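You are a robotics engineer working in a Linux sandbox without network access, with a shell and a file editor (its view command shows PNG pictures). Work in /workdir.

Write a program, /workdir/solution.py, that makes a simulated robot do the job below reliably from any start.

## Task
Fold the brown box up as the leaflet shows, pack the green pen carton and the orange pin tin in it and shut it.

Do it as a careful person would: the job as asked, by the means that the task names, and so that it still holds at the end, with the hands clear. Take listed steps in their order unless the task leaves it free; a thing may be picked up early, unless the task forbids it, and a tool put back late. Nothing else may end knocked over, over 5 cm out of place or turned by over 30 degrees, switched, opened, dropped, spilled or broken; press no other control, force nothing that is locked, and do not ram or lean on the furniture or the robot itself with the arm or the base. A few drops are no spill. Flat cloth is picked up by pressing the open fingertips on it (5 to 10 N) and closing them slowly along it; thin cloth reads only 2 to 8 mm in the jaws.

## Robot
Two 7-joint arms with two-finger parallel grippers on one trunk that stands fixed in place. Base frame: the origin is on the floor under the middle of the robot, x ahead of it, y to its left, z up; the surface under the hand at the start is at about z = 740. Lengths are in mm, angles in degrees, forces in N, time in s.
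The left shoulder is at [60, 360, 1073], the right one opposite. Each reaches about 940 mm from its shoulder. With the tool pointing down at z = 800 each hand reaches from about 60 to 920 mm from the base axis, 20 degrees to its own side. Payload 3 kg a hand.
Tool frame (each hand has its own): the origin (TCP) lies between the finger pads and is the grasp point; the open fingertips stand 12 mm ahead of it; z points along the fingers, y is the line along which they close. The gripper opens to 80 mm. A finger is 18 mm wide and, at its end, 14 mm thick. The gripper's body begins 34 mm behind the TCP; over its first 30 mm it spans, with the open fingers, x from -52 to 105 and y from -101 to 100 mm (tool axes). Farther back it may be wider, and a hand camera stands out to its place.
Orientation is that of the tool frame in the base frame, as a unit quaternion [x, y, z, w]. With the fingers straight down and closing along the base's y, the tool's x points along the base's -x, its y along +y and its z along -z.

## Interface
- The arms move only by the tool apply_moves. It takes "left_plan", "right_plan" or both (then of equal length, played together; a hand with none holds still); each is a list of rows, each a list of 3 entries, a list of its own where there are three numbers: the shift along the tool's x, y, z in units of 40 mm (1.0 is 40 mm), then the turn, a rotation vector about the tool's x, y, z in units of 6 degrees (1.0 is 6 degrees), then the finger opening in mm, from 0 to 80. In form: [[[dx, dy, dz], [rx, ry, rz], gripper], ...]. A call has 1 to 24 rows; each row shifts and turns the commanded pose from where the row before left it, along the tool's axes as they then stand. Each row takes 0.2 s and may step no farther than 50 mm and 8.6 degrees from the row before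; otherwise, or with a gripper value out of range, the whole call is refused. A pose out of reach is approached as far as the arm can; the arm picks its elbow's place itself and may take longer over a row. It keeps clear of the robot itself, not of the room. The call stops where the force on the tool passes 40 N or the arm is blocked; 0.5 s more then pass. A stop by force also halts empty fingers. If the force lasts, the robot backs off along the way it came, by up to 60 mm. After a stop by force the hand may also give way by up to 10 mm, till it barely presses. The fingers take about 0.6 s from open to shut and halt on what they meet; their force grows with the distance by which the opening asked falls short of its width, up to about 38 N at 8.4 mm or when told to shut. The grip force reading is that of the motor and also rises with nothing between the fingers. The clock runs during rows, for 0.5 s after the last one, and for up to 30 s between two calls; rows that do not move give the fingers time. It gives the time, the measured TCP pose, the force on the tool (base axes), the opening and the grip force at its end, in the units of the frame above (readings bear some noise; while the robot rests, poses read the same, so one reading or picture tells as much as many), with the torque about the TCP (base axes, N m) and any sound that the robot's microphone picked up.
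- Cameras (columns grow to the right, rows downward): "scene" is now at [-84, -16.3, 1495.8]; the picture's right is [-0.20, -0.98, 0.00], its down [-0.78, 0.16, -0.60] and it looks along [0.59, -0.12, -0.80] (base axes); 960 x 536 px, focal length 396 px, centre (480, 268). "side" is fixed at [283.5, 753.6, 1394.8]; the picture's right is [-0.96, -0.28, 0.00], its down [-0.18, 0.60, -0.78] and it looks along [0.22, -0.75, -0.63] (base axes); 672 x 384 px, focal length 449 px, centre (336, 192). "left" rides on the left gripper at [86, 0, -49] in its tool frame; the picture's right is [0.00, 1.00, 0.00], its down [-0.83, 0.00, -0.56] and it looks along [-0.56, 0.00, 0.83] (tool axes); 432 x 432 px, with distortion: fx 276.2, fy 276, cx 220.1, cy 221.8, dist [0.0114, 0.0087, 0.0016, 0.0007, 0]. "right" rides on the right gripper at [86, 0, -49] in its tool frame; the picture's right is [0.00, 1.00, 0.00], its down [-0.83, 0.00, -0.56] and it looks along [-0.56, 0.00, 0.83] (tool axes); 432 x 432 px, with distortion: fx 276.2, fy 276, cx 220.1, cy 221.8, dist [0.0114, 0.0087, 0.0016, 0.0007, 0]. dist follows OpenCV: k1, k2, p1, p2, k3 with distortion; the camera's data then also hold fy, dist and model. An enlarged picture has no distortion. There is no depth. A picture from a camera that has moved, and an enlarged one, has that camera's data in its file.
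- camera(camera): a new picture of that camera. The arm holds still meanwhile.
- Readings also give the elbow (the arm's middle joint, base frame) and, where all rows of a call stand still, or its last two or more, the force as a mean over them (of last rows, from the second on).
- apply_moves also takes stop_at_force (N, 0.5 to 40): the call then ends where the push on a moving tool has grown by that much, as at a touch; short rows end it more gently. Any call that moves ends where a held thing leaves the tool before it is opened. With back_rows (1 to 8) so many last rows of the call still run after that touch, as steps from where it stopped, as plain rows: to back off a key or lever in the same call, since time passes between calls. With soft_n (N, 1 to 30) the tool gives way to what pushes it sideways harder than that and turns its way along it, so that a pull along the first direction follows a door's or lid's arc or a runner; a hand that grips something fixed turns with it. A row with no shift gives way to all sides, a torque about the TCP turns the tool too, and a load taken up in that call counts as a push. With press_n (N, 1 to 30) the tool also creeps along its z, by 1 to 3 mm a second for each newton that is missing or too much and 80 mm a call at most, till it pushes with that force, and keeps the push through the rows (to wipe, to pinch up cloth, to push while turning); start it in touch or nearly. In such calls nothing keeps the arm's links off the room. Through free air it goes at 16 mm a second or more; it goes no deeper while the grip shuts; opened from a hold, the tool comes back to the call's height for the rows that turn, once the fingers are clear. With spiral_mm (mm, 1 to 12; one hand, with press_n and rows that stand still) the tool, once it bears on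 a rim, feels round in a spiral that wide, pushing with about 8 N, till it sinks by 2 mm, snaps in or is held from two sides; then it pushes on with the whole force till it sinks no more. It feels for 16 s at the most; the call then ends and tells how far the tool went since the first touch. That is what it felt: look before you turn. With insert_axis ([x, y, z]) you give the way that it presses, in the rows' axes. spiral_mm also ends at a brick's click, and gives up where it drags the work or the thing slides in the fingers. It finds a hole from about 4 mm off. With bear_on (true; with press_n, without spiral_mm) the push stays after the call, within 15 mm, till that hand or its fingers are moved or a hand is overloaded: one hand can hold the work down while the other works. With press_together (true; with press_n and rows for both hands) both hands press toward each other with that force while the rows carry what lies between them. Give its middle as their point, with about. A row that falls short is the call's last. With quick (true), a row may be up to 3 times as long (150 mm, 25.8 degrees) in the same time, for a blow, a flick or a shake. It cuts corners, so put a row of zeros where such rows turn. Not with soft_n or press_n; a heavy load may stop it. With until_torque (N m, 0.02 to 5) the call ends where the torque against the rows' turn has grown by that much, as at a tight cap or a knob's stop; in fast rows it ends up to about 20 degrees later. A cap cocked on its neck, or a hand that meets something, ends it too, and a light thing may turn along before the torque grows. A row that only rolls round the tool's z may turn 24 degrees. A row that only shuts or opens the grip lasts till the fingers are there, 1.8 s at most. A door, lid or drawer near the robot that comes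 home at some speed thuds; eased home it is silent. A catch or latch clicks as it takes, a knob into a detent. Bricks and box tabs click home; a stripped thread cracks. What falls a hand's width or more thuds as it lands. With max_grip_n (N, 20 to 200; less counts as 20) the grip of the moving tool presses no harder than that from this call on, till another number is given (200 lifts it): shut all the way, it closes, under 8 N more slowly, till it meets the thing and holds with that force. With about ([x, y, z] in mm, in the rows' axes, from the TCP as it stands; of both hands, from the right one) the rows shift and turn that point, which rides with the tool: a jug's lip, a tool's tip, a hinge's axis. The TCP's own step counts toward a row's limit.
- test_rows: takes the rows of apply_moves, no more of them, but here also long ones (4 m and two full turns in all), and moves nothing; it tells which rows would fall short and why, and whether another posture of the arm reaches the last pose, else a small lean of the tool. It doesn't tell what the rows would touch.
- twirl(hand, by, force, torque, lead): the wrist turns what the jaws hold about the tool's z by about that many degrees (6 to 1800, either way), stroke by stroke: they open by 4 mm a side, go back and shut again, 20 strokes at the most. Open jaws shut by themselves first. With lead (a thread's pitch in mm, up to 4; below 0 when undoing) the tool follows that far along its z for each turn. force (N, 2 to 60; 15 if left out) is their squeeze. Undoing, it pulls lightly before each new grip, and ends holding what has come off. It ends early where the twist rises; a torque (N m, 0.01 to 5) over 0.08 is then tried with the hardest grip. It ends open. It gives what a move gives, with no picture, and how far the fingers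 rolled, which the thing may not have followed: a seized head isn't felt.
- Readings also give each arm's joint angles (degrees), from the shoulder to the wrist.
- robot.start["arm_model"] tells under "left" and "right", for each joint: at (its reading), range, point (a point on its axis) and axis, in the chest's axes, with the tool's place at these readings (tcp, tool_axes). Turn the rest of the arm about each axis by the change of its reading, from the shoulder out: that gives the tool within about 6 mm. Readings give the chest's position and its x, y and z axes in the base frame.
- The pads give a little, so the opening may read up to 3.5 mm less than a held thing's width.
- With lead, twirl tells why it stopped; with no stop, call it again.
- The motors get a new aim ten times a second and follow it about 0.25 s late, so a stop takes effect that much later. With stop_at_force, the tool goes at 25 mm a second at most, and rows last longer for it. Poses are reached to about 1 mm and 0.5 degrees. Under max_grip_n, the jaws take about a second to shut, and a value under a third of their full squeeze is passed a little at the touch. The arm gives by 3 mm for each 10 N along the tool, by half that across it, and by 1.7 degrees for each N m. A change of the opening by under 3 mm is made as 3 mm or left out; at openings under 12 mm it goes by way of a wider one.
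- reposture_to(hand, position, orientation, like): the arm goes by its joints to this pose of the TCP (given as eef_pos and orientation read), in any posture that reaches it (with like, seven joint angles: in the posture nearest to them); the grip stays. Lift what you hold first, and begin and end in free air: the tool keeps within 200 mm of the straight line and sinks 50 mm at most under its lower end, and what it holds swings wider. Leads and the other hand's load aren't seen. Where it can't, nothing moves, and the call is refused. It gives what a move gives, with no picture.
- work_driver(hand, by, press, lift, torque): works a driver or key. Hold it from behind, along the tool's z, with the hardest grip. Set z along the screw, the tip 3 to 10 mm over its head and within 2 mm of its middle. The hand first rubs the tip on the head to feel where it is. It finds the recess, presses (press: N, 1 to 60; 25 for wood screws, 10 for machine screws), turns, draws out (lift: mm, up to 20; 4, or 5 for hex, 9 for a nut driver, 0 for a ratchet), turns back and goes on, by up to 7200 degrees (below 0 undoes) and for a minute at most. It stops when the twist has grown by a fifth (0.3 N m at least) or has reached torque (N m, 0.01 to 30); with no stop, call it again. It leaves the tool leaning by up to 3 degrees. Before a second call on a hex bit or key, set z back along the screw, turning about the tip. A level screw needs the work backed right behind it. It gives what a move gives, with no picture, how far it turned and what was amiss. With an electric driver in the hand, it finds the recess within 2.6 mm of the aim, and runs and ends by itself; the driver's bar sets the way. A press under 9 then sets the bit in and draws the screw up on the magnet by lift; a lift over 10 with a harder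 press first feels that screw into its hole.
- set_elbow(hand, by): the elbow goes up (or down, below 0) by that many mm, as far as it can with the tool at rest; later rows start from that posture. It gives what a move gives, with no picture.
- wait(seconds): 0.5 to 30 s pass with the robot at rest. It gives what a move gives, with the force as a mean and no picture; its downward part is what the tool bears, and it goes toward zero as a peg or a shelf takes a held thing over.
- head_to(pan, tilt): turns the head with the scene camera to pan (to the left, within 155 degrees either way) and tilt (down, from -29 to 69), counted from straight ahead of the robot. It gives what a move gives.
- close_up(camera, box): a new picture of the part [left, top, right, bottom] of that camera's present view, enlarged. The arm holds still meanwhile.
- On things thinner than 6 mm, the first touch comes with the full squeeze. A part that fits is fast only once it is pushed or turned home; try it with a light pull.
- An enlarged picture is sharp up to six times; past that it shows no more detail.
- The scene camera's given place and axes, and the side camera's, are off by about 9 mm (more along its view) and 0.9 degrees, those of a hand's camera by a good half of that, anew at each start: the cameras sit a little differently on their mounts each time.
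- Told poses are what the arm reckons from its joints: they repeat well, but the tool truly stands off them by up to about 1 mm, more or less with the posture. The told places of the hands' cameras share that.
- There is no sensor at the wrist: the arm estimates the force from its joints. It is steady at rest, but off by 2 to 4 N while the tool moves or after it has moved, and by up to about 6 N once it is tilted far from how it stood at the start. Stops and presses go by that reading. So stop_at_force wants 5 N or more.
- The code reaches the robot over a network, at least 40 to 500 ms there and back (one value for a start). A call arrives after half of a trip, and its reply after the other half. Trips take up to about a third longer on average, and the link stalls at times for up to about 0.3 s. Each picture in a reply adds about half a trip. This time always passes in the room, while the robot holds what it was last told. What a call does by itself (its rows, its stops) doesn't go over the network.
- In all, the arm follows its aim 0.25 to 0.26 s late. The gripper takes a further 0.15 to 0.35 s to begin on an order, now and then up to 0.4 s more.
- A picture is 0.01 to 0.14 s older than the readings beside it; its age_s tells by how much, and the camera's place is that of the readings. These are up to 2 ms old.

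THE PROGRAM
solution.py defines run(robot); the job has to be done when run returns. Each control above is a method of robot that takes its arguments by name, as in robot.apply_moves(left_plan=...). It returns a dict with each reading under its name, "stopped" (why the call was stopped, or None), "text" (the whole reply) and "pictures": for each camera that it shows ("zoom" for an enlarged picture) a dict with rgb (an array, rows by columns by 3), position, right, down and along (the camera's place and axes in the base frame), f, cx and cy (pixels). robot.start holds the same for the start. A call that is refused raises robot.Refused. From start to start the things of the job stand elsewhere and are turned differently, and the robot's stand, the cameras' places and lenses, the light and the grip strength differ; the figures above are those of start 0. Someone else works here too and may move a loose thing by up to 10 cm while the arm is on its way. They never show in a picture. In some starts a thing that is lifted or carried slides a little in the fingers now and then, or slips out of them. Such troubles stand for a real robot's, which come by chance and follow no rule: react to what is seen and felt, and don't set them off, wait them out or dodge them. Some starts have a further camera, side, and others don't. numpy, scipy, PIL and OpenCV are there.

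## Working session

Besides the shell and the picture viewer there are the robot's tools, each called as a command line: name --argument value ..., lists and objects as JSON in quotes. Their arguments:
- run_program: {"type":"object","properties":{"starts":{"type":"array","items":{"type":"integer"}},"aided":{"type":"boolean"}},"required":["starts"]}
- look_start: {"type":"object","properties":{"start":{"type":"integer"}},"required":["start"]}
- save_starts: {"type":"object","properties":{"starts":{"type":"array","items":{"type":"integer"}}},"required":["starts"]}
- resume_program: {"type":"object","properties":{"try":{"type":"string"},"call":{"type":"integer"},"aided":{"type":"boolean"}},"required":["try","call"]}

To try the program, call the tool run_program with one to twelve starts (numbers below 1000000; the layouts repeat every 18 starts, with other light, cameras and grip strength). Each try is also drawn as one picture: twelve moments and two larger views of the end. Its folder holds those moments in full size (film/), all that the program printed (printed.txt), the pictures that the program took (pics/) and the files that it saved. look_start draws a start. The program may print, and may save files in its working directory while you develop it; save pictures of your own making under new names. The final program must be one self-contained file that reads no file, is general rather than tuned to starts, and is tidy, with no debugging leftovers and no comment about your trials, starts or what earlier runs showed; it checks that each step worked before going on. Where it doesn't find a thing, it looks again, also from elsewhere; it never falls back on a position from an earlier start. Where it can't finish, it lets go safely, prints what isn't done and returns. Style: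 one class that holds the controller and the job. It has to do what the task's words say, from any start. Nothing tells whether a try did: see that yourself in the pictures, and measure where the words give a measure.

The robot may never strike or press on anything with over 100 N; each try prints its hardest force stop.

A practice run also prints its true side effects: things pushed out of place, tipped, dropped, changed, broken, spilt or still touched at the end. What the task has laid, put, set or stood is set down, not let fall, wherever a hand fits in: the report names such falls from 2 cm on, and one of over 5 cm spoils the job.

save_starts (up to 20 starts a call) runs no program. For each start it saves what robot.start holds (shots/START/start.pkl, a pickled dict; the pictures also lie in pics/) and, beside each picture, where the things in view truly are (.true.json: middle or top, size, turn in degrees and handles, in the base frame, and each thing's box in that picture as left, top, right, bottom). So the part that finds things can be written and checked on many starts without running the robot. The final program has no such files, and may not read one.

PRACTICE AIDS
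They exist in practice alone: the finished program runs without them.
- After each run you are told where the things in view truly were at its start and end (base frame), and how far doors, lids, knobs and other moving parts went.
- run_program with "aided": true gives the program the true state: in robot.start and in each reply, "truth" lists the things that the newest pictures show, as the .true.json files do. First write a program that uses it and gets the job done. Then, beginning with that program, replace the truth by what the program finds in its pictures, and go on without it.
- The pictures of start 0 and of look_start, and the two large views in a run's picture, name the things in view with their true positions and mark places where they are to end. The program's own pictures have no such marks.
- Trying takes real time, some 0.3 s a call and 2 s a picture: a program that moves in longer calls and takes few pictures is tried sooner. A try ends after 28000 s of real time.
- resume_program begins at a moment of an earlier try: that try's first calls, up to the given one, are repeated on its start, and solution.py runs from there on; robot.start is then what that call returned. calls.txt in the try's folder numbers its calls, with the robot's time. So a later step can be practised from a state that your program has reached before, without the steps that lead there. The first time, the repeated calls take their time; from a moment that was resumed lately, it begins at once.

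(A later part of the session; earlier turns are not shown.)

```bash
cd /workdir; cut -c1-190 runs/054_start9/log.txt | tail -115
```

```text
 391  804.9     = (array([138.9, 232. ,   0.6]), np.float64(5.273274367614846))
 392  808.4   ~ RLW=38 
 392  808.4   . l cmd [128.8 232.   30.1] off [4.6 1.5 1.6] a0.5 F [12.  5.  2.] o 0.0
 393  810.2   ~ RLW=15 
 396  814.2 match left True est [ 434.  -110.7   -0.6] FW=91 WT=90 IW=90 LF=65 LS=93 LLW=95 LFE=90 LBE=93 RS=91 RLW=13 RFE=90 RBE=93 | err [ 1.7 -0.1  0.3] IW=99 WT=81
 396  814.2 > fold left right lid wing 165
 404  835.6 match left True est [ 434.6 -110.6   -0.6] FW=91 WT=90 IW=90 LF=65 LS=93 LLW=95 LFE=90 LBE=93 RS=91 RLW=12 RFE=90 RBE=93 | err [ 2.  -0.   0.3] IW=99 WT=80
 404  835.6 > fold left right lid wing 165
 412  856.9 match left True est [ 434.7 -110.7   -0.7] FW=91 WT=90 IW=90 LF=65 LS=93 LLW=94 LFE=90 LBE=93 RS=91 RLW=11 RFE=90 RBE=93 | err [ 2.1 -0.1  0.2] RLW=15 IW=99 WT=80
 412  856.9 > fold left right lid wing 165
 420  878.2 match left True est [ 435.3 -111.1   -0.7] FW=91 WT=90 IW=90 LF=64 LS=93 LLW=94 LFE=90 LBE=93 RS=91 RLW=11 RFE=90 RBE=93 | err [ 2.5 -0.5  0.2] RLW=16 IW=99 WT=80
 420  878.2 => False est [ 435.3 -111.1   -0.7] FW=91 WT=90 IW=90 LF=64 LS=93 LLW=94 LFE=90 LBE=93 RS=91 RLW=11 RFE=90 RBE=93 | err [ 2.5 -0.5  0.2] RLW=16 IW=99 WT=80
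 420  878.2 ==== 9 folding the lid's right wing
 420  878.2 route [ 435. -111.   -1.] RLW27 L88
 421  880.1 > hold right [  0.  156.    5.1] 70
 425  887.0   . r cmd [  0.  156.   -1.4] off [ 2.1 -0.1  6.2] a0.4 F [-4. -4. 18.] o 70.0
 427  888.1 match left True est [ 434.8 -111.1   -0.7] FW=91 WT=90 IW=90 LF=65 LS=93 LLW=95 LFE=90 LBE=93 RS=91 RLW=14 RFE=90 RBE=93 | err [2.2 0.3 0.3] IW=99 WT=80
 427  888.1 > fold left right lid wing 165
 435  909.5 match left True est [ 435.  -110.8   -0.7] FW=91 WT=90 IW=90 LF=65 LS=93 LLW=95 LFE=90 LBE=93 RS=91 RLW=14 RFE=90 RBE=93 | err [ 1.8 -0.2  0.2] IW=99 WT=80
 435  909.5 > fold left right lid wing 165
 443  931.2 match left True est [ 435.2 -110.6   -0.7] FW=91 WT=90 IW=90 LF=65 LS=93 LLW=94 LFE=90 LBE=93 RS=91 RLW=12 RFE=90 RBE=93 | err [1.9 0.  0.2] RLW=15 IW=99 WT=80
 443  931.2 > fold left right lid wing 165
 450  952.5 ~  [ 434. -111.   -1.    0.]
 451  952.5 match left True est [ 435.3 -110.5   -0.6] FW=91 WT=90 IW=90 LF=65 LS=93 LLW=94 LFE=90 LBE=93 RS=91 RLW=14 RFE=90 RBE=93 | err [1.7 0.1 0.3] IW=99 WT=80
 451  952.5 > fold left right lid wing 165
 459  974.0 match left True est [ 435.4 -110.4   -0.6] FW=91 WT=90 IW=90 LF=65 LS=93 LLW=94 LFE=90 LBE=93 RS=91 RLW=14 RFE=90 RBE=93 | err [1.8 0.2 0.4] IW=99 WT=80
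 459  974.0 => False est [ 435.4 -110.4   -0.6] FW=91 WT=90 IW=90 LF=65 LS=93 LLW=94 LFE=90 LBE=93 RS=91 RLW=14 RFE=90 RBE=93 | err [1.8 0.2 0.4] IW=99 WT=80
 459  974.0 ==== 9 folding the lid's right wing
 459  974.0 route [ 435. -110.   -1.] RLW28 L88
 460  975.9 > hold right [  0.  156.    5.1] 70
 463  980.9   . r cmd [  0.  156.    2.8] off [ 1.7 -0.7  2.2] a0.5 F [-3. -1.  9.] o 70.2
 464  982.5   . r cmd [  0.  156.   -1.5] off [ 1.8 -0.6  6.3] a0.5 F [-6. -3. 20.] o 70.2
 466  983.6 match left True est [ 435.6 -110.9   -0.5] FW=91 WT=90 IW=90 LF=65 LS=93 LLW=94 LFE=90 LBE=93 RS=91 RLW=12 RFE=90 RBE=93 | err [ 2.2 -0.2  0.3] RLW=15 IW=99 WT=80
 466  983.6 > fold left right lid wing 165
 474 1005.1 match left True est [ 436.  -110.1   -0.6] FW=91 WT=90 IW=90 LF=64 LS=93 LLW=93 LFE=90 LBE=93 RS=91 RLW=9 RFE=90 RBE=93 | err [ 1.6  0.2 -0. ] RLW=15 IW=99 WT=80
 474 1005.1 > lift left right lid wing
 474 1005.1   > push_edge left [134.3 232.    0. ] [1. 0. 0.] 5.3
 476 1010.1     . l cmd [153.8 232.   -2. ] off [ 0.8 -1.   2.7] a0.3 F [-0.  2.  8.] o 0.0
 479 1014.8     . l cmd [136.4 232.    0.6] off [ 4.8 -0.3  1.7] a0.2 F [11.  1.  2.] o 0.0
 479 1014.8     = (array([136.4, 232. ,   0.6]), np.float64(4.791178259418359))
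 480 1018.3   ~ RLW=54 
 481 1020.1   ~ RLW=24 
 484 1024.2 match left True est [ 436.3 -110.2   -0.1] FW=91 WT=90 IW=90 LF=64 LS=93 LLW=95 LFE=90 LBE=93 RS=91 RLW=20 RFE=90 RBE=93 | err [ 1.7 -0.4  0.4] RLW=24 IW=99 WT=80
 484 1024.2 > fold left right lid wing 165
 487 1033.7   ~ RLW=161 
 489 1041.8   ~ RLW=95 
 492 1045.8 match left True est [ 435.7 -109.7   -0.2] FW=91 WT=90 IW=90 LF=64 LS=93 LLW=95 LFE=90 LBE=93 RS=91 RLW=95 RFE=90 RBE=93 | err [ 0.3 -0.1  0.1] IW=99 WT=80
 492 1045.8 => True est [ 435.7 -109.7   -0.2] FW=91 WT=90 IW=90 LF=64 LS=93 LLW=95 LFE=90 LBE=93 RS=91 RLW=95 RFE=90 RBE=93 | err [ 0.3 -0.1  0.1] IW=99 WT=80
 492 1045.8 ==== 10 folding the back wall up
 492 1045.8 route [ 436. -110.   -0.] L90
 496 1054.2 match right True est [ 434.8 -109.5   -0.3] FW=92 WT=90 IW=90 LF=64 LS=92 LLW=97 LFE=90 LBE=93 RS=91 RLW=97 RFE=90 RBE=93 | err [0.2 0.9 0.2] WT=80 IW=99
 496 1054.2 > pinch_front_wall
 500 1065.8 posture left [-82.  38. 106. 148. -46.  54. -31.]
 502 1066.9 match left True est [ 435.3 -110.2   -0.3] FW=89 WT=90 IW=90 LF=64 LS=91 LLW=95 LFE=90 LBE=93 RS=91 RLW=95 RFE=90 RBE=93 | err [ 0.7 -0.3  0.2] IW=101 WT=80
 505 1075.1 ~ LF=80 
 507 1082.5 ~ L=12 LF=52 
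 509 1090.0 ~ L=2 LF=67 
 510 1092.3 ~ LF=64 
 511 1093.7 ~ L=-1 
 514 1098.6 ~ LF=96 
 515 1102.9 ~ BW=91 L=19 LF=64 
 517 1111.0 ~ L=5 LF=90 
 518 1112.1 ~ LF=64 
 519 1114.2 ~ BW=24 
 521 1118.7 ~ WT=76 
 524 1124.0 match right True est [ 435.1 -108.7   -0.4] FW=91 WT=90 IW=90 BW=25 LF=64 LS=92 LLW=95 LFE=90 LBE=93 RS=91 RLW=96 RFE=90 RBE=93 | err [0.3 1.5 0.3] WT=76 IW=103
 524 1124.0 => False est [ 435.1 -108.7   -0.4] FW=91 WT=90 IW=90 BW=25 LF=64 LS=92 LLW=95 LFE=90 LBE=93 RS=91 RLW=96 RFE=90 RBE=93 | err [0.3 1.5 0.3] WT=76 IW=103
 524 1124.0 ==== 10 folding the back wall up
 524 1124.0 route [ 435. -109.   -0.] L89
 526 1125.8 match right True est [ 435.2 -108.9   -0.4] FW=91 WT=90 IW=90 BW=25 LF=64 LS=92 LLW=96 LFE=90 LBE=93 RS=91 RLW=96 RFE=90 RBE=93 | err [0.4 1.3 0.3] WT=76 IW=103
 526 1125.8 > pinch_front_wall
 528 1131.9   ~ IW=104 [ 435. -108.   -1.    0.]
 530 1137.6 posture left [-82.  38. 106. 148. -46.  54. -31.]
 532 1138.8 match left True est [ 435.9 -109.4   -0.3] FW=89 WT=90 IW=90 BW=27 LF=66 LS=91 LLW=98 LFE=90 LBE=92 RS=91 RLW=98 RFE=90 RBE=92 | err [ 1.  -1.   0.1] IW=104 WT=76 L=4 LLW=94
 534 1144.7 ~ LF=108 
 535 1149.0 ~ BW=91 L=19 LF=64 
 537 1157.1 ~ L=6 LF=92 
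 538 1158.3 ~ LF=64 
 539 1160.2 ~ BW=23 
 544 1169.9 match right True est [ 435.7 -106.7   -0.4] FW=91 WT=90 IW=90 BW=26 LF=66 LS=92 LLW=96 LFE=90 LBE=92 RS=91 RLW=96 RFE=90 RBE=93 | err [0.5 1.7 0.1] WT=75 IW=104
 544 1169.9 => True est [ 435.7 -106.7   -0.4] FW=91 WT=90 IW=90 BW=26 LF=66 LS=92 LLW=96 LFE=90 LBE=92 RS=91 RLW=96 RFE=90 RBE=93 | err [0.5 1.7 0.1] WT=75 IW=104
 544 1169.9 ==== 11 packing the green pen carton
 546 1171.6 match right True est [ 435.7 -107.    -0.4] FW=91 WT=90 IW=90 BW=26 LF=66 LS=92 LLW=96 LFE=90 LBE=92 RS=91 RLW=96 RFE=90 RBE=93 | err [0.5 1.4 0.1] WT=75 IW=104
 548 1175.2 spot right ton [ 626.3 -193.4   30.3] True true [625.0, -194.0, 749.0] -150.0
 548 1175.2 > pick green pen carton
 551 1181.8 > put green pen carton [np.float64(435.53763700995063), np.float64(-124.02333447651245), np.float64(-0.38805669903336637)] 13
 559 1193.8 spot right ton [ 437.  -123.8  179.5] True true [435.0, -125.0, 752.0] 179.0
 559 1193.8 => True est [ 435.7 -107.    -0.4] FW=91 WT=90 IW=90 BW=26 LF=66 LS=92 LLW=96 LFE=90 LBE=92 RS=91 RLW=96 RFE=90 RBE=93 | err [0.5 1.6 0.1] WT=75 IW=104 L=4
 559 1193.8 ==== 12 packing the orange pin tin
 562 1198.8 match right True est [ 435.4 -107.    -0.4] FW=91 WT=90 IW=90 BW=26 LF=66 LS=92 LLW=96 LFE=90 LBE=92 RS=91 RLW=96 RFE=90 RBE=93 | err [0.2 1.6 0.1] WT=75 IW=104
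 564 1202.4 spot right tin [612.1 -96.1  32.6] True true [610.0, -97.0, 749.0] 82.0
 564 1202.4 > pick orange pin tin
 567 1208.4 > put orange pin tin [np.float64(435.6044711765816), np.float64(-71.00527503074954), np.float64(89.61636954242292)] 13
 575 1222.7 spot right tin [439.3 -73.6 133. ] True true [436.0, -74.0, 752.0] 157.0
 575 1222.7 => True est [ 435.4 -107.    -0.4] FW=91 WT=90 IW=90 BW=26 LF=66 LS=92 LLW=96 LFE=90 LBE=92 RS=91 RLW=96 RFE=90 RBE=93 | err [0.2 1.6 0.1] WT=75 IW=104 L=4
 575 1222.7 ==== 13 shutting the lid
 575 1222.7 route [ 435. -107.   -0.] L89
 578 1227.8 match right True est [ 435.6 -107.    -0.3] FW=91 WT=90 IW=90 BW=21 L=6 LF=66 LS=92 LLW=96 LFE=90 LBE=92 RS=91 RLW=96 RFE=90 RBE=93 | err [0.4 1.6 0.2] WT=75 IW=104
 578 1227.8 > hold right [  0.  -72.8  64.5] 60
 580 1233.5   . r cmd [  0.  -72.8  62.2] off [-1.1  0.9  3.5] a0.3 F [-3.  3. 12.] o 59.8
 581 1234.7   . r cmd [  0.  -72.8  60.6] off [-1.1  1.   4.9] a0.5 F [-4.  3. 18.] o 59.8
 583 1238.1 posture left [-106.   56.   98.  157.  -39.   43.   29.]
 585 1241.4 ~ LF=74 
 587 1247.9 ~ BW=87 L=14 LF=64 
 588 1251.6 ~ L=53 LF=55 
 588 1251.6 . l cmd [ 0.  49.4 91. ] off [-0.1  1.1  4.7] a1.2 F [-1.  7.  9.] o 79.8
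 589 1253.8 ~ LF=52 
 590 1256.2 ~ BW=91 L=66 
 592 1262.3 ~ BW=88 L=70 LF=104 
 593 1264.7 ~ L=78 RBE=93 
 594 1268.1 ~ LBE=91 LF=94 
 595 1270.4 ~ L=93 LF=87 RBE=90 
 602 1285.3 match right True est [ 435.8 -106.9   -0.3] FW=91 WT=90 IW=90 BW=89 L=93 LF=86 LS=92 LLW=96 LFE=90 LBE=92 RS=91 RLW=96 RFE=90 RBE=93 | err [0.4 1.5 0.1] WT=75 IW=104
 602 1285.3 => True est [ 435.8 -106.9   -0.3] FW=91 WT=90 IW=90 BW=89 L=93 LF=86 LS=92 LLW=96 LFE=90 LBE=92 RS=91 RLW=96 RFE=90 RBE=93 | err [0.4 1.5 0.1] WT=75 IW=104
 603 1288.6 mount {'scene': array([6.1, 0.4, 9.1, 0.2, 1.2, 0. ]), 'left': array([ 2.2,  8.4,  0.5,  0.1,  0.1, -0.4]), 'right': array([ -1.4,   3.1, -14.1,   0.2,   0.8,  -0.3])}
```

```bash
cd /workdir; cat src/c_see.py src/d_room.py
```

```text
    # ------------------------------------------------------------ seeing

    def picture(self, camera):
        return develop(camera, self.call("camera", camera=camera)["pictures"][camera])

    def camera_pose(self, view):
        mount = self.mount[view.camera]
        return view.pose @ pose(mount[:3], rot(mount[3:], 1))

    def project(self, view, points):
        camera = self.camera_pose(view)
        rays = (points - camera[:3, 3]) @ camera[:3, :3] @ view.lens.T
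        return rays[..., :2] / np.maximum(rays[..., 2:], 20)

    def from_above(self, view, image):
        """An image as it falls on the map of the table."""
        pixels = self.project(view, np.dstack([MAP_POINTS, empty_map() + TABLE])).astype(np.float32)
        return cv2.remap(image.astype(np.float32), pixels[..., 0], pixels[..., 1], cv2.INTER_LINEAR)

    def silhouette(self, view):
        canvas = np.zeros(view.card.shape, np.uint8)
        for name, transform in panel_frames(self.place, self.angle).items():
            paint(canvas, self.project(view, carried(transform, PANELS[name].solid)))
        return canvas

    def rims(self, view, names):
        """Points on these panels' rims: their panel, their place on it, their pixel and its outward normal."""
        frames, found = panel_frames(self.place, self.angle), []
        for name in names:
            points, along, outward = PANELS[name].rim.transpose(1, 0, 2)
            middle, ahead, beyond, above = (self.project(view, carried(frames[name], points + shift))
                                            for shift in (0, along, outward, EZ))
            normals = (ahead - middle)[:, ::-1] * (1, -1)
            normals *= (np.sign(((beyond - middle) * normals).sum(1)) / (np.hypot(*normals.T) + 1e-9))[:, None]
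            points = points + np.sign(((above - middle) * normals).sum(1))[:, None] * CARD / 2 * EZ
            pixels = self.project(view, carried(frames[name], points))
            shown = np.all((pixels > 5) & (pixels < np.array(view.card.shape[::-1]) - 6), 1)
            found.append([part[shown] for part in (np.full(len(points), list(PANELS).index(name)),
                                                   points, pixels, normals)])
        return [np.concatenate(parts) for parts in zip(*found)]

    def contour(self, view):
        """Those rim points that lie on the box's silhouette."""
        rims, covered = self.rims(view, PANELS), self.silhouette(view)
        outer = sum(sample(covered, rims[2] + out * rims[3]) for out in (2.5, 5)) < 0.5
        return [part[outer] for part in rims]

    def likeness(self, view, names=()):
        """How well the model covers the brown in a picture, and these panels' rims lie on edges."""
        score = float((self.silhouette(view) * view.vote).sum())
        if names:
            _, _, pixels, normals = self.rims(view, names)
            contrast = abs(sample(view.light, pixels + 3 * normals) - sample(view.light, pixels - 3 * normals))
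            score += 60 * np.minimum(contrast, 0.4).sum()
        return score

    def scan(self, view, names):
        """Tries every angle of each of these panels and keeps the best."""
        def score(angles):
            self.angle.update(angles)
            return self.likeness(view, list(angles))

        for name in names:
            options = [{name: angle} for angle in np.arange(-9 if "ear" in name else 0, 136, 3.0)]
            if name == "front wall":
                options = [{name: wall, "wall top": curl / 3, "inner wall": 2 * curl / 3}
                           for wall, curl in product(np.arange(0, 91, 5.0), range(0, 181, 10))]
            self.angle.update(max(options, key=score))

    def climb(self, view):
        """Shifts and turns the model while that makes it cover the brown better."""
        best = self.likeness(view)
        for size in (16, 6):
            improved = True
            while improved:
                improved = False
                for step in np.vstack([np.eye(3), -np.eye(3)]) * (size, size, size / 4):
                    self.place = self.place + step
                    score = self.likeness(view)
                    if score > best:
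                        best, improved = score, True
                    else:
                        self.place = self.place - step

    def fit(self, views, cameras=()):
        """Fits the box's place, its bent creases and these cameras' mounts to the card's edges."""
        bent = [name for name, angle in self.angle.items() if angle]
        values = np.concatenate([self.place, [self.angle[name] for name in bent], *map(self.mount.get, cameras)])
        expected = np.append(values[:3 + len(bent)], np.zeros(6 * len(cameras)))
        trust = 1 / np.array([200, 200, 60] + [4] * len(bent) + [6, 6, 9, 0.6, 0.6, 0.6] * len(cameras)) ** 2

        def adopt(values):
            self.place = values[:3]
            self.angle.update(zip(bent, values[3:]))
            self.mount.update(zip(cameras, values[3 + len(bent):].reshape(-1, 6)))

        def errors(values):
            adopt(values)
            frames, result = panel_frames(self.place, self.angle), []
            frames = np.array([frames[name] for name in PANELS])
            for view, owners, points, pixels, normals in edges:
                points = np.einsum("nij,nj->ni", frames[owners, :3, :3], points) + frames[owners, :3, 3]
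                result.append(((self.project(view, points) - pixels) * normals).sum(1))
            return np.concatenate(result)

        for reach in (30, 20, 12, 8, 5, 4) if cameras else (14, 9, 6, 4, 4):
            edges = []
            for view in views:
                owners, points, pixels, normals = self.contour(view)
                offsets, found = card_edges(view, pixels, normals, reach)
                edges.append((view, owners[found], points[found], (pixels + offsets[:, None] * normals)[found],
                              normals[found]))
            error, change = errors(values), np.zeros(len(values))
            slopes = np.array([(errors(values + 0.02 * unit) - error) / 0.02 for unit in np.eye(len(values))])
            for _ in range(8):
                weighted = slopes / (2 + 2 * (6 * (error + change @ slopes) / reach) ** 2) ** 2
                change = -np.linalg.solve(weighted @ slopes.T + np.diag(trust),
                                          weighted @ error + trust * (values - expected))
            values = values + change
            adopt(values)

    def agrees(self, view):
        """Whether card lies just inside the model's silhouette and none just outside, where that can be seen."""
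        _, _, pixels, normals = self.contour(view)
        inside, outside = (sample(view.vote, pixels + out * normals) for out in (-3, 3))
        right, wrong = ((inside > 0.5) & (outside < 0)).sum(), ((inside < -0.7) | (outside > 0.7)).sum()
        return right > 25 and wrong < 0.2 * right

    def match(self, view, names=()):
        """Brings the model into line with a picture, after these panels were worked on."""
        for _ in range(2):
            self.scan(view, names)
            self.climb(view)
            self.fit([view])
        return self.agrees(view)

    def search(self, view):
        """Looks for the box, as it is now folded, all over the table."""
        votes, best = self.from_above(view, view.vote), (0, None)
        middle = np.array([450.0, 100.0])
        column, row = cells(middle).astype(int)
        for yaw in range(-180, 180, 5):
            self.place = np.array([*middle, yaw])
            shape = self.from_above(view, self.silhouette(view))
            kernel = np.pad(2 * shape - cv2.dilate(shape, np.ones((13, 13))), 125)[row:row + 251, column:column + 251]
            scores = cv2.filter2D(votes, -1, kernel, borderType=cv2.BORDER_CONSTANT)
            if scores.max() > best[0]:
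                best = scores.max(), np.array([*MAP_POINTS.reshape(-1, 2)[scores.argmax()], yaw])
        if best[1] is not None:
            self.place = best[1]
            self.match(view)
        return best[1] is not None

    def overview(self, pan=5):
        """A picture of the whole table, with the arms out of the way."""
        self.park(*HANDS)
        self.call("head_to", pan=pan, tilt=53)
        return self.picture("scene")

    def view_from(self, hand, position, turn, place=None):
        self.hop(hand, np.array(position, float), turn, over=position[2], place=place)
        return self.picture(hand)

    def look(self, hand, *names):
        """Measures the box with a hand's camera; if it isn't as expected, looks for it from afar first."""
        stand = (0, -90, 200) if hand == "right" else (0, 290 if self.angle["left back ear"] > 45 else 200, 200)
        for pan in (5, -15, 25, None):
            place, angles = self.place, dict(self.angle)
            if self.match(self.view_from(hand, stand, ACROSS[hand]), names):
                return
            self.place, self.angle = place, angles
            if pan is not None:
                view = self.overview(pan)
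                if not self.match(view, names) and not self.search(view):
                    self.place, self.angle = place, angles
        raise RuntimeError("the box can't be made out")

    def find_blank(self):
        """Finds the flat blank, and from its outline learns how the three cameras sit on their mounts."""
        for pan in (5, -15, 25):
            self.mount = {camera: np.zeros(6) for camera in self.mount}
            views = [self.overview(pan)]
            if not self.search(views[0]):
                continue
            for hand, side in OUTWARD.items():
                for x, y, height, yaw in ((0, 165, 260, 90), (30, 95, 160, 90), (-50, 60, 200, 0)):
                    views.append(self.view_from(hand, (x, 68 + side * y, height), rot(EZ, -side * yaw) @ ALONG))
                self.park(hand)
            self.climb(views[-3])
            self.fit(views, list(self.mount))
            if all(map(self.agrees, views)):
                return True
        return False

    def spot(self, view, name):
        """The place of one of the goods in a picture, or None, and whether its whole outline fits there."""
        camera, solid = self.camera_pose(view), GOODS[name].solid
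        mask = cv2.morphologyEx(view.masks[name].astype(np.uint8), cv2.MORPH_CLOSE, np.ones((5, 5)))
        fan = np.array([(rot(EZ, angle) @ EX)[:2] for angle in range(0, 360, 10)]).T

        def errors(place, pixels):
            excess = (self.project(view, carried(frame(place, 1), solid)) @ fan).max(0) - (pixels @ fan).max(0)
            return excess - np.clip(excess.mean(), -1, 2.5)

        best = (np.inf, None)
        for blob in sorted(cv2.findContours(mask, cv2.RETR_EXTERNAL, cv2.CHAIN_APPROX_NONE)[0], key=len)[-8:]:
            pixels = blob[:, 0].astype(float)
            rays = np.c_[pixels, np.ones(len(pixels))] @ np.linalg.inv(view.lens).T @ camera[:3, :3].T
            depths = (TABLE + 12 - camera[2, 3]) / np.minimum(rays[:, 2], -0.05)
            middle, size, yaw = cv2.minAreaRect((camera[:3, 3] + depths[:, None] * rays)[:, :2].astype(np.float32))
            if min(size) < 15 or max(size) > 190 or sample(self.support, cells([middle]))[0] < -30:
                continue
            scale = depths.mean() / view.lens[0, 0]
            result = least_squares(errors, [*middle, yaw + 90 * (size[0] < size[1])], args=(pixels,),
                                   loss="soft_l1", max_nfev=30)
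            misfit = np.sqrt(np.mean(result.fun ** 2)) * scale / (1.5 + scale)
            if misfit < best[0]:
                best = misfit, result.x
        return best[1], best[0] < 1

    def survey(self):
        """Maps the table top and what stands on it, and finds the goods."""
        view = self.overview()
        table = (self.from_above(view, view.table) > 0.5).astype(np.uint8)
        own, card = (self.from_above(view, image) > 0.3 for image in (self.silhouette(view), view.card))
        _, labels, stats, _ = cv2.connectedComponentsWithStats(cv2.morphologyEx(table, cv2.MORPH_OPEN, np.ones((5, 5))))
        large = [label for label in range(1, len(stats)) if stats[label, cv2.CC_STAT_AREA] > 1500]
        if not large:
            return False
        top = paint(empty_map(), np.argwhere(np.isin(labels, large))[:, ::-1])
        self.support = -distance_to(top)
        for name in GOODS:
            place, _ = self.spot(view, name)
            if place is not None:
                self.goods[name] = place
                shape = paint(np.zeros(view.card.shape, np.uint8),
                              self.project(view, carried(frame(place), GOODS[name].solid)))
                own |= self.from_above(view, shape) > 0.5
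        others = (self.support > 9) & (table == 0) & (distance_to(own) > np.where(card, 40, 12))
        self.clear = distance_to(cv2.morphologyEx(others.astype(np.uint8), cv2.MORPH_OPEN, np.ones((3, 3))))
        return True

    # ------------------------------------------------------------ making room

    def clearance(self, places, points):
        """How far points of a thing stay from what stands on the table; the leaflet leans back by half its height."""
        return sample(self.clear, cells(spread(places, points) - 0.5 * points[:, 2:] * (1, 0))).min(-1)

    def margin(self, name, places):
        """The least of clearance, support and reach that a step has with the box at these places."""
        room = STATIONS[name]
        margins = [self.clearance(places, room.points), least(self.support, places, room.support)]
        margins += [reach_margin(hand, spread(places, [wrist])[..., 0, :]) for hand, wrist in room.wrists]
        return np.min(margins, 0)

    def route(self, first):
        """A place for the box for each step from this one on, with as few shifts as leave enough room."""
        place, route = self.place, {}
        for stage in STAGES:
            stage = stage if route else stage[stage.index(first):] if first in stage else []
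            margins = {name: self.margin(name, PLACES) for name in stage}
            for i, name in enumerate(stage):
                for end in range(len(stage), i, -1):
                    shared = np.min([margins[other] for other in stage[i:end]], 0)
                    if shared.max() > 8:
                        break
                if min(self.margin(other, place) for other in stage[i:end]) < min(12, shared.max() - 6):
                    effort = np.linalg.norm((PLACES - place) * (1, 1, 3), axis=1)
                    place = PLACES[np.argmax(np.minimum(shared, 28) - 0.03 * effort - 0.25 * abs(PLACES[:, 2]))]
                route[name] = place
        return route

    def swept(self, route):
        """The distance map of the area that the card and the fingertips cover along a route."""
        area, previous = empty_map(), self.place
        for name, place in route.items():
            points = STATIONS[name].points
            paint(area, cells(spread(place, points[points[:, 2] < 25])))
            paint(area, cells(spread([previous, place], FLAT if name in STAGES[0] else TRAY).reshape(-1, 2)))
            previous = place
        return distance_to(area)

    def make_room(self, name):
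        """Puts goods that are in the way aside, and shifts the box to where this step can be done."""
        for _ in range(5):
            route = self.route(name)
            for item in GOODS:
                if item in self.goods and least(self.swept(route), self.goods[item], GOODS[item].outline) < 5:
                    self.insist(f"putting the {item} aside", lambda: self.put_aside(item, route))
            if np.array_equal(route[name], self.place):
                return
            try:
                self.drag(name, route[name])
            except InterruptedError:
                self.withdraw()
            self.look("right")
        if self.margin(name, self.place) < -10:
            raise RuntimeError("there is no room to work")

    def drag(self, name, goal):
        """Slides the blank under the holding hand, or the tray by its front wall."""
        if name in STAGES[0]:
            hand = "left"
            self.park("right")
            self.hold(hand, np.array([-25.0, 30.0, CARD]), ALONG, depth=4.5)
        else:
            hand = "right"
            self.park("left")
            self.pinch_front_wall()
        shift = frame(goal) @ np.linalg.inv(frame(self.place))
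        self.move(hand, shift @ self.aim[hand], step=12, turn=2, hold=2)
        self.place = goal
        if hand == "right":
            self.grip(hand, 40)
        self.rise(hand)
        self.park("left")

    # ------------------------------------------------------------ the goods

    def locate(self, name):
        """Measures one of the goods from right above it; if it isn't there, looks round for it."""
        elsewhere = [(0, -60, 260), (0, -260, 260), (180, -260, 260), (-120, -260, 260)]
        self.park("left")
        self.opening["right"] = 80
        for stand in [None] * 4 + elsewhere + [None] * 3:
            if name in self.goods:
                x, y, _ = self.goods.pop(name)
                view = self.view_from("right", (0, 0, 120), ALONG, place=(x, y, 0))
                place, whole = self.spot(view, name)
                if place is not None:
                    self.goods[name] = place
                    if whole and np.hypot(place[0] - x, place[1] - y) < 30:
                        return place
            else:
                view = self.overview() if stand is None else self.view_from("right", stand, ALONG)
                place, _ = self.spot(view, name)
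                if place is not None:
                    self.goods[name] = place
        raise RuntimeError(f"the {name} can't be found")

    def grasp_margin(self, name, places, box):
        """How clear a hand on one of the goods stays of other things, of the other one and of the box's walls."""
        hull = hand_hull(GRASP_HEIGHT * EZ, ALONG, GOODS[name].width + 16)
        walls = paint(empty_map(), cells(spread(box, band(HALF_X + 3, -HALF_Y - 3, HALF_Y))))
        margins = [self.clearance(places, hull * (1, 1, 0.3)), reach_margin("right", places[:, :2])]
        if self.angle["front wall"] > 45 or box is not self.place:
            margins.append(least(distance_to(walls), places, hull[:8]))
        for other in self.goods.keys() - {name}:
            taken = distance_to(paint(empty_map(), cells(spread(self.goods[other], GOODS[other].outline))))
            margins.append(least(taken, places, np.vstack([GOODS[name].outline, hull[:4, :2]])) - 5)
        return np.min(margins, 0)

    def pick(self, name):
        """Takes one of the goods, just located, with the right hand."""
        x, y, yaw = self.goods[name]
        yaws = [(yaw + 45) % 180 - 45] if name == CARTON else range(-30, 121, 15)
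        places = np.array([(x, y, yaw) for yaw in yaws], float)
        place = places[np.argmax(np.minimum(self.grasp_margin(name, places, self.place), 20)
                                 - 0.02 * abs(places[:, 2] - 45))]
        inside = self.in_box(name, 0) and self.angle["front wall"] > 45
        self.hop("right", 32 * EZ, ALONG, GOODS[name].width + (10 if inside else 16), place=place)
        if self.move("right", self.at((13 if inside else GRASP_HEIGHT + 1) * EZ, ALONG, place), step=4, feel=12):
            raise InterruptedError("the fingers met something")
        self.grip("right", GOODS[name].width - 8)
        self.check_grip(name)

    def check_grip(self, name):
        if abs(self.now["right_opening"] - GOODS[name].width + 1.5) > 4:
            raise InterruptedError(f"the {name} isn't in the fingers")

    def put(self, name, place, height, over):
        """Carries what the right hand holds to a place and sets it down there."""
        try:
            self.hop("right", (height + 14) * EZ, ALONG, over=over, place=place)
            self.check_grip(name)
        except InterruptedError:
            self.goods[name] = np.append(self.tcp("right")[:2, 3], 0)
            raise
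        self.move("right", self.at(height * EZ, ALONG, place), step=3, feel=10)
        self.goods[name] = np.array(place, float)
        self.grip("right", GOODS[name].width + 10)
        self.rise("right")

    def put_aside(self, name, route):
        area, outline = self.swept(route), GOODS[name].outline
        if least(area, self.locate(name), outline) >= 5:
            return True
        places = np.array(list(product(range(240, 800, 12), range(-420, int(route["lid"][1]) + 70, 12),
                                       range(-30, 121, 15))), float)
        room = np.min([least(area, places, outline) - 10, least(self.support, places, outline) - 10,
                       self.grasp_margin(name, places, route["lid"])], 0)
        effort = np.linalg.norm(places[:, :2] - self.goods[name][:2], axis=1)
        place = places[np.argmax(np.minimum(room, 20) - 0.02 * effort)]
        self.pick(name)
        self.put(name, place, GRASP_HEIGHT + 0.5, over=80 if self.angle["left side"] > 10 else 36)
        self.locate(name)
        return least(area, self.goods[name], outline) >= 5

    def in_box(self, name, margin):
        """Whether one of the goods lies within the walls, by this margin."""
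        outline = np.c_[spread(self.goods[name], GOODS[name].outline), np.zeros(len(GOODS[name].outline))]
        x, y, _ = carried(np.linalg.inv(frame(self.place)), outline).T
        return abs(x).max() < 92 - margin and -76 + margin < y.min() and y.max() < 80 - margin

    def pack(self, name):
        """Lays one of the goods in the box: the carton toward the front, the tin behind it."""
        y, yaw = (-17, 0) if name == CARTON else (36, 90)
        self.look("right")
        self.locate(name)
        if not self.in_box(name, 5):
            self.pick(name)
            self.put(name, [*spread(self.place, [(0, y)])[0], self.place[2] + yaw], 13, over=80)
            self.locate(name)
        if self.in_box(name, 5):
            del self.goods[name]
        return name not in self.goods
```

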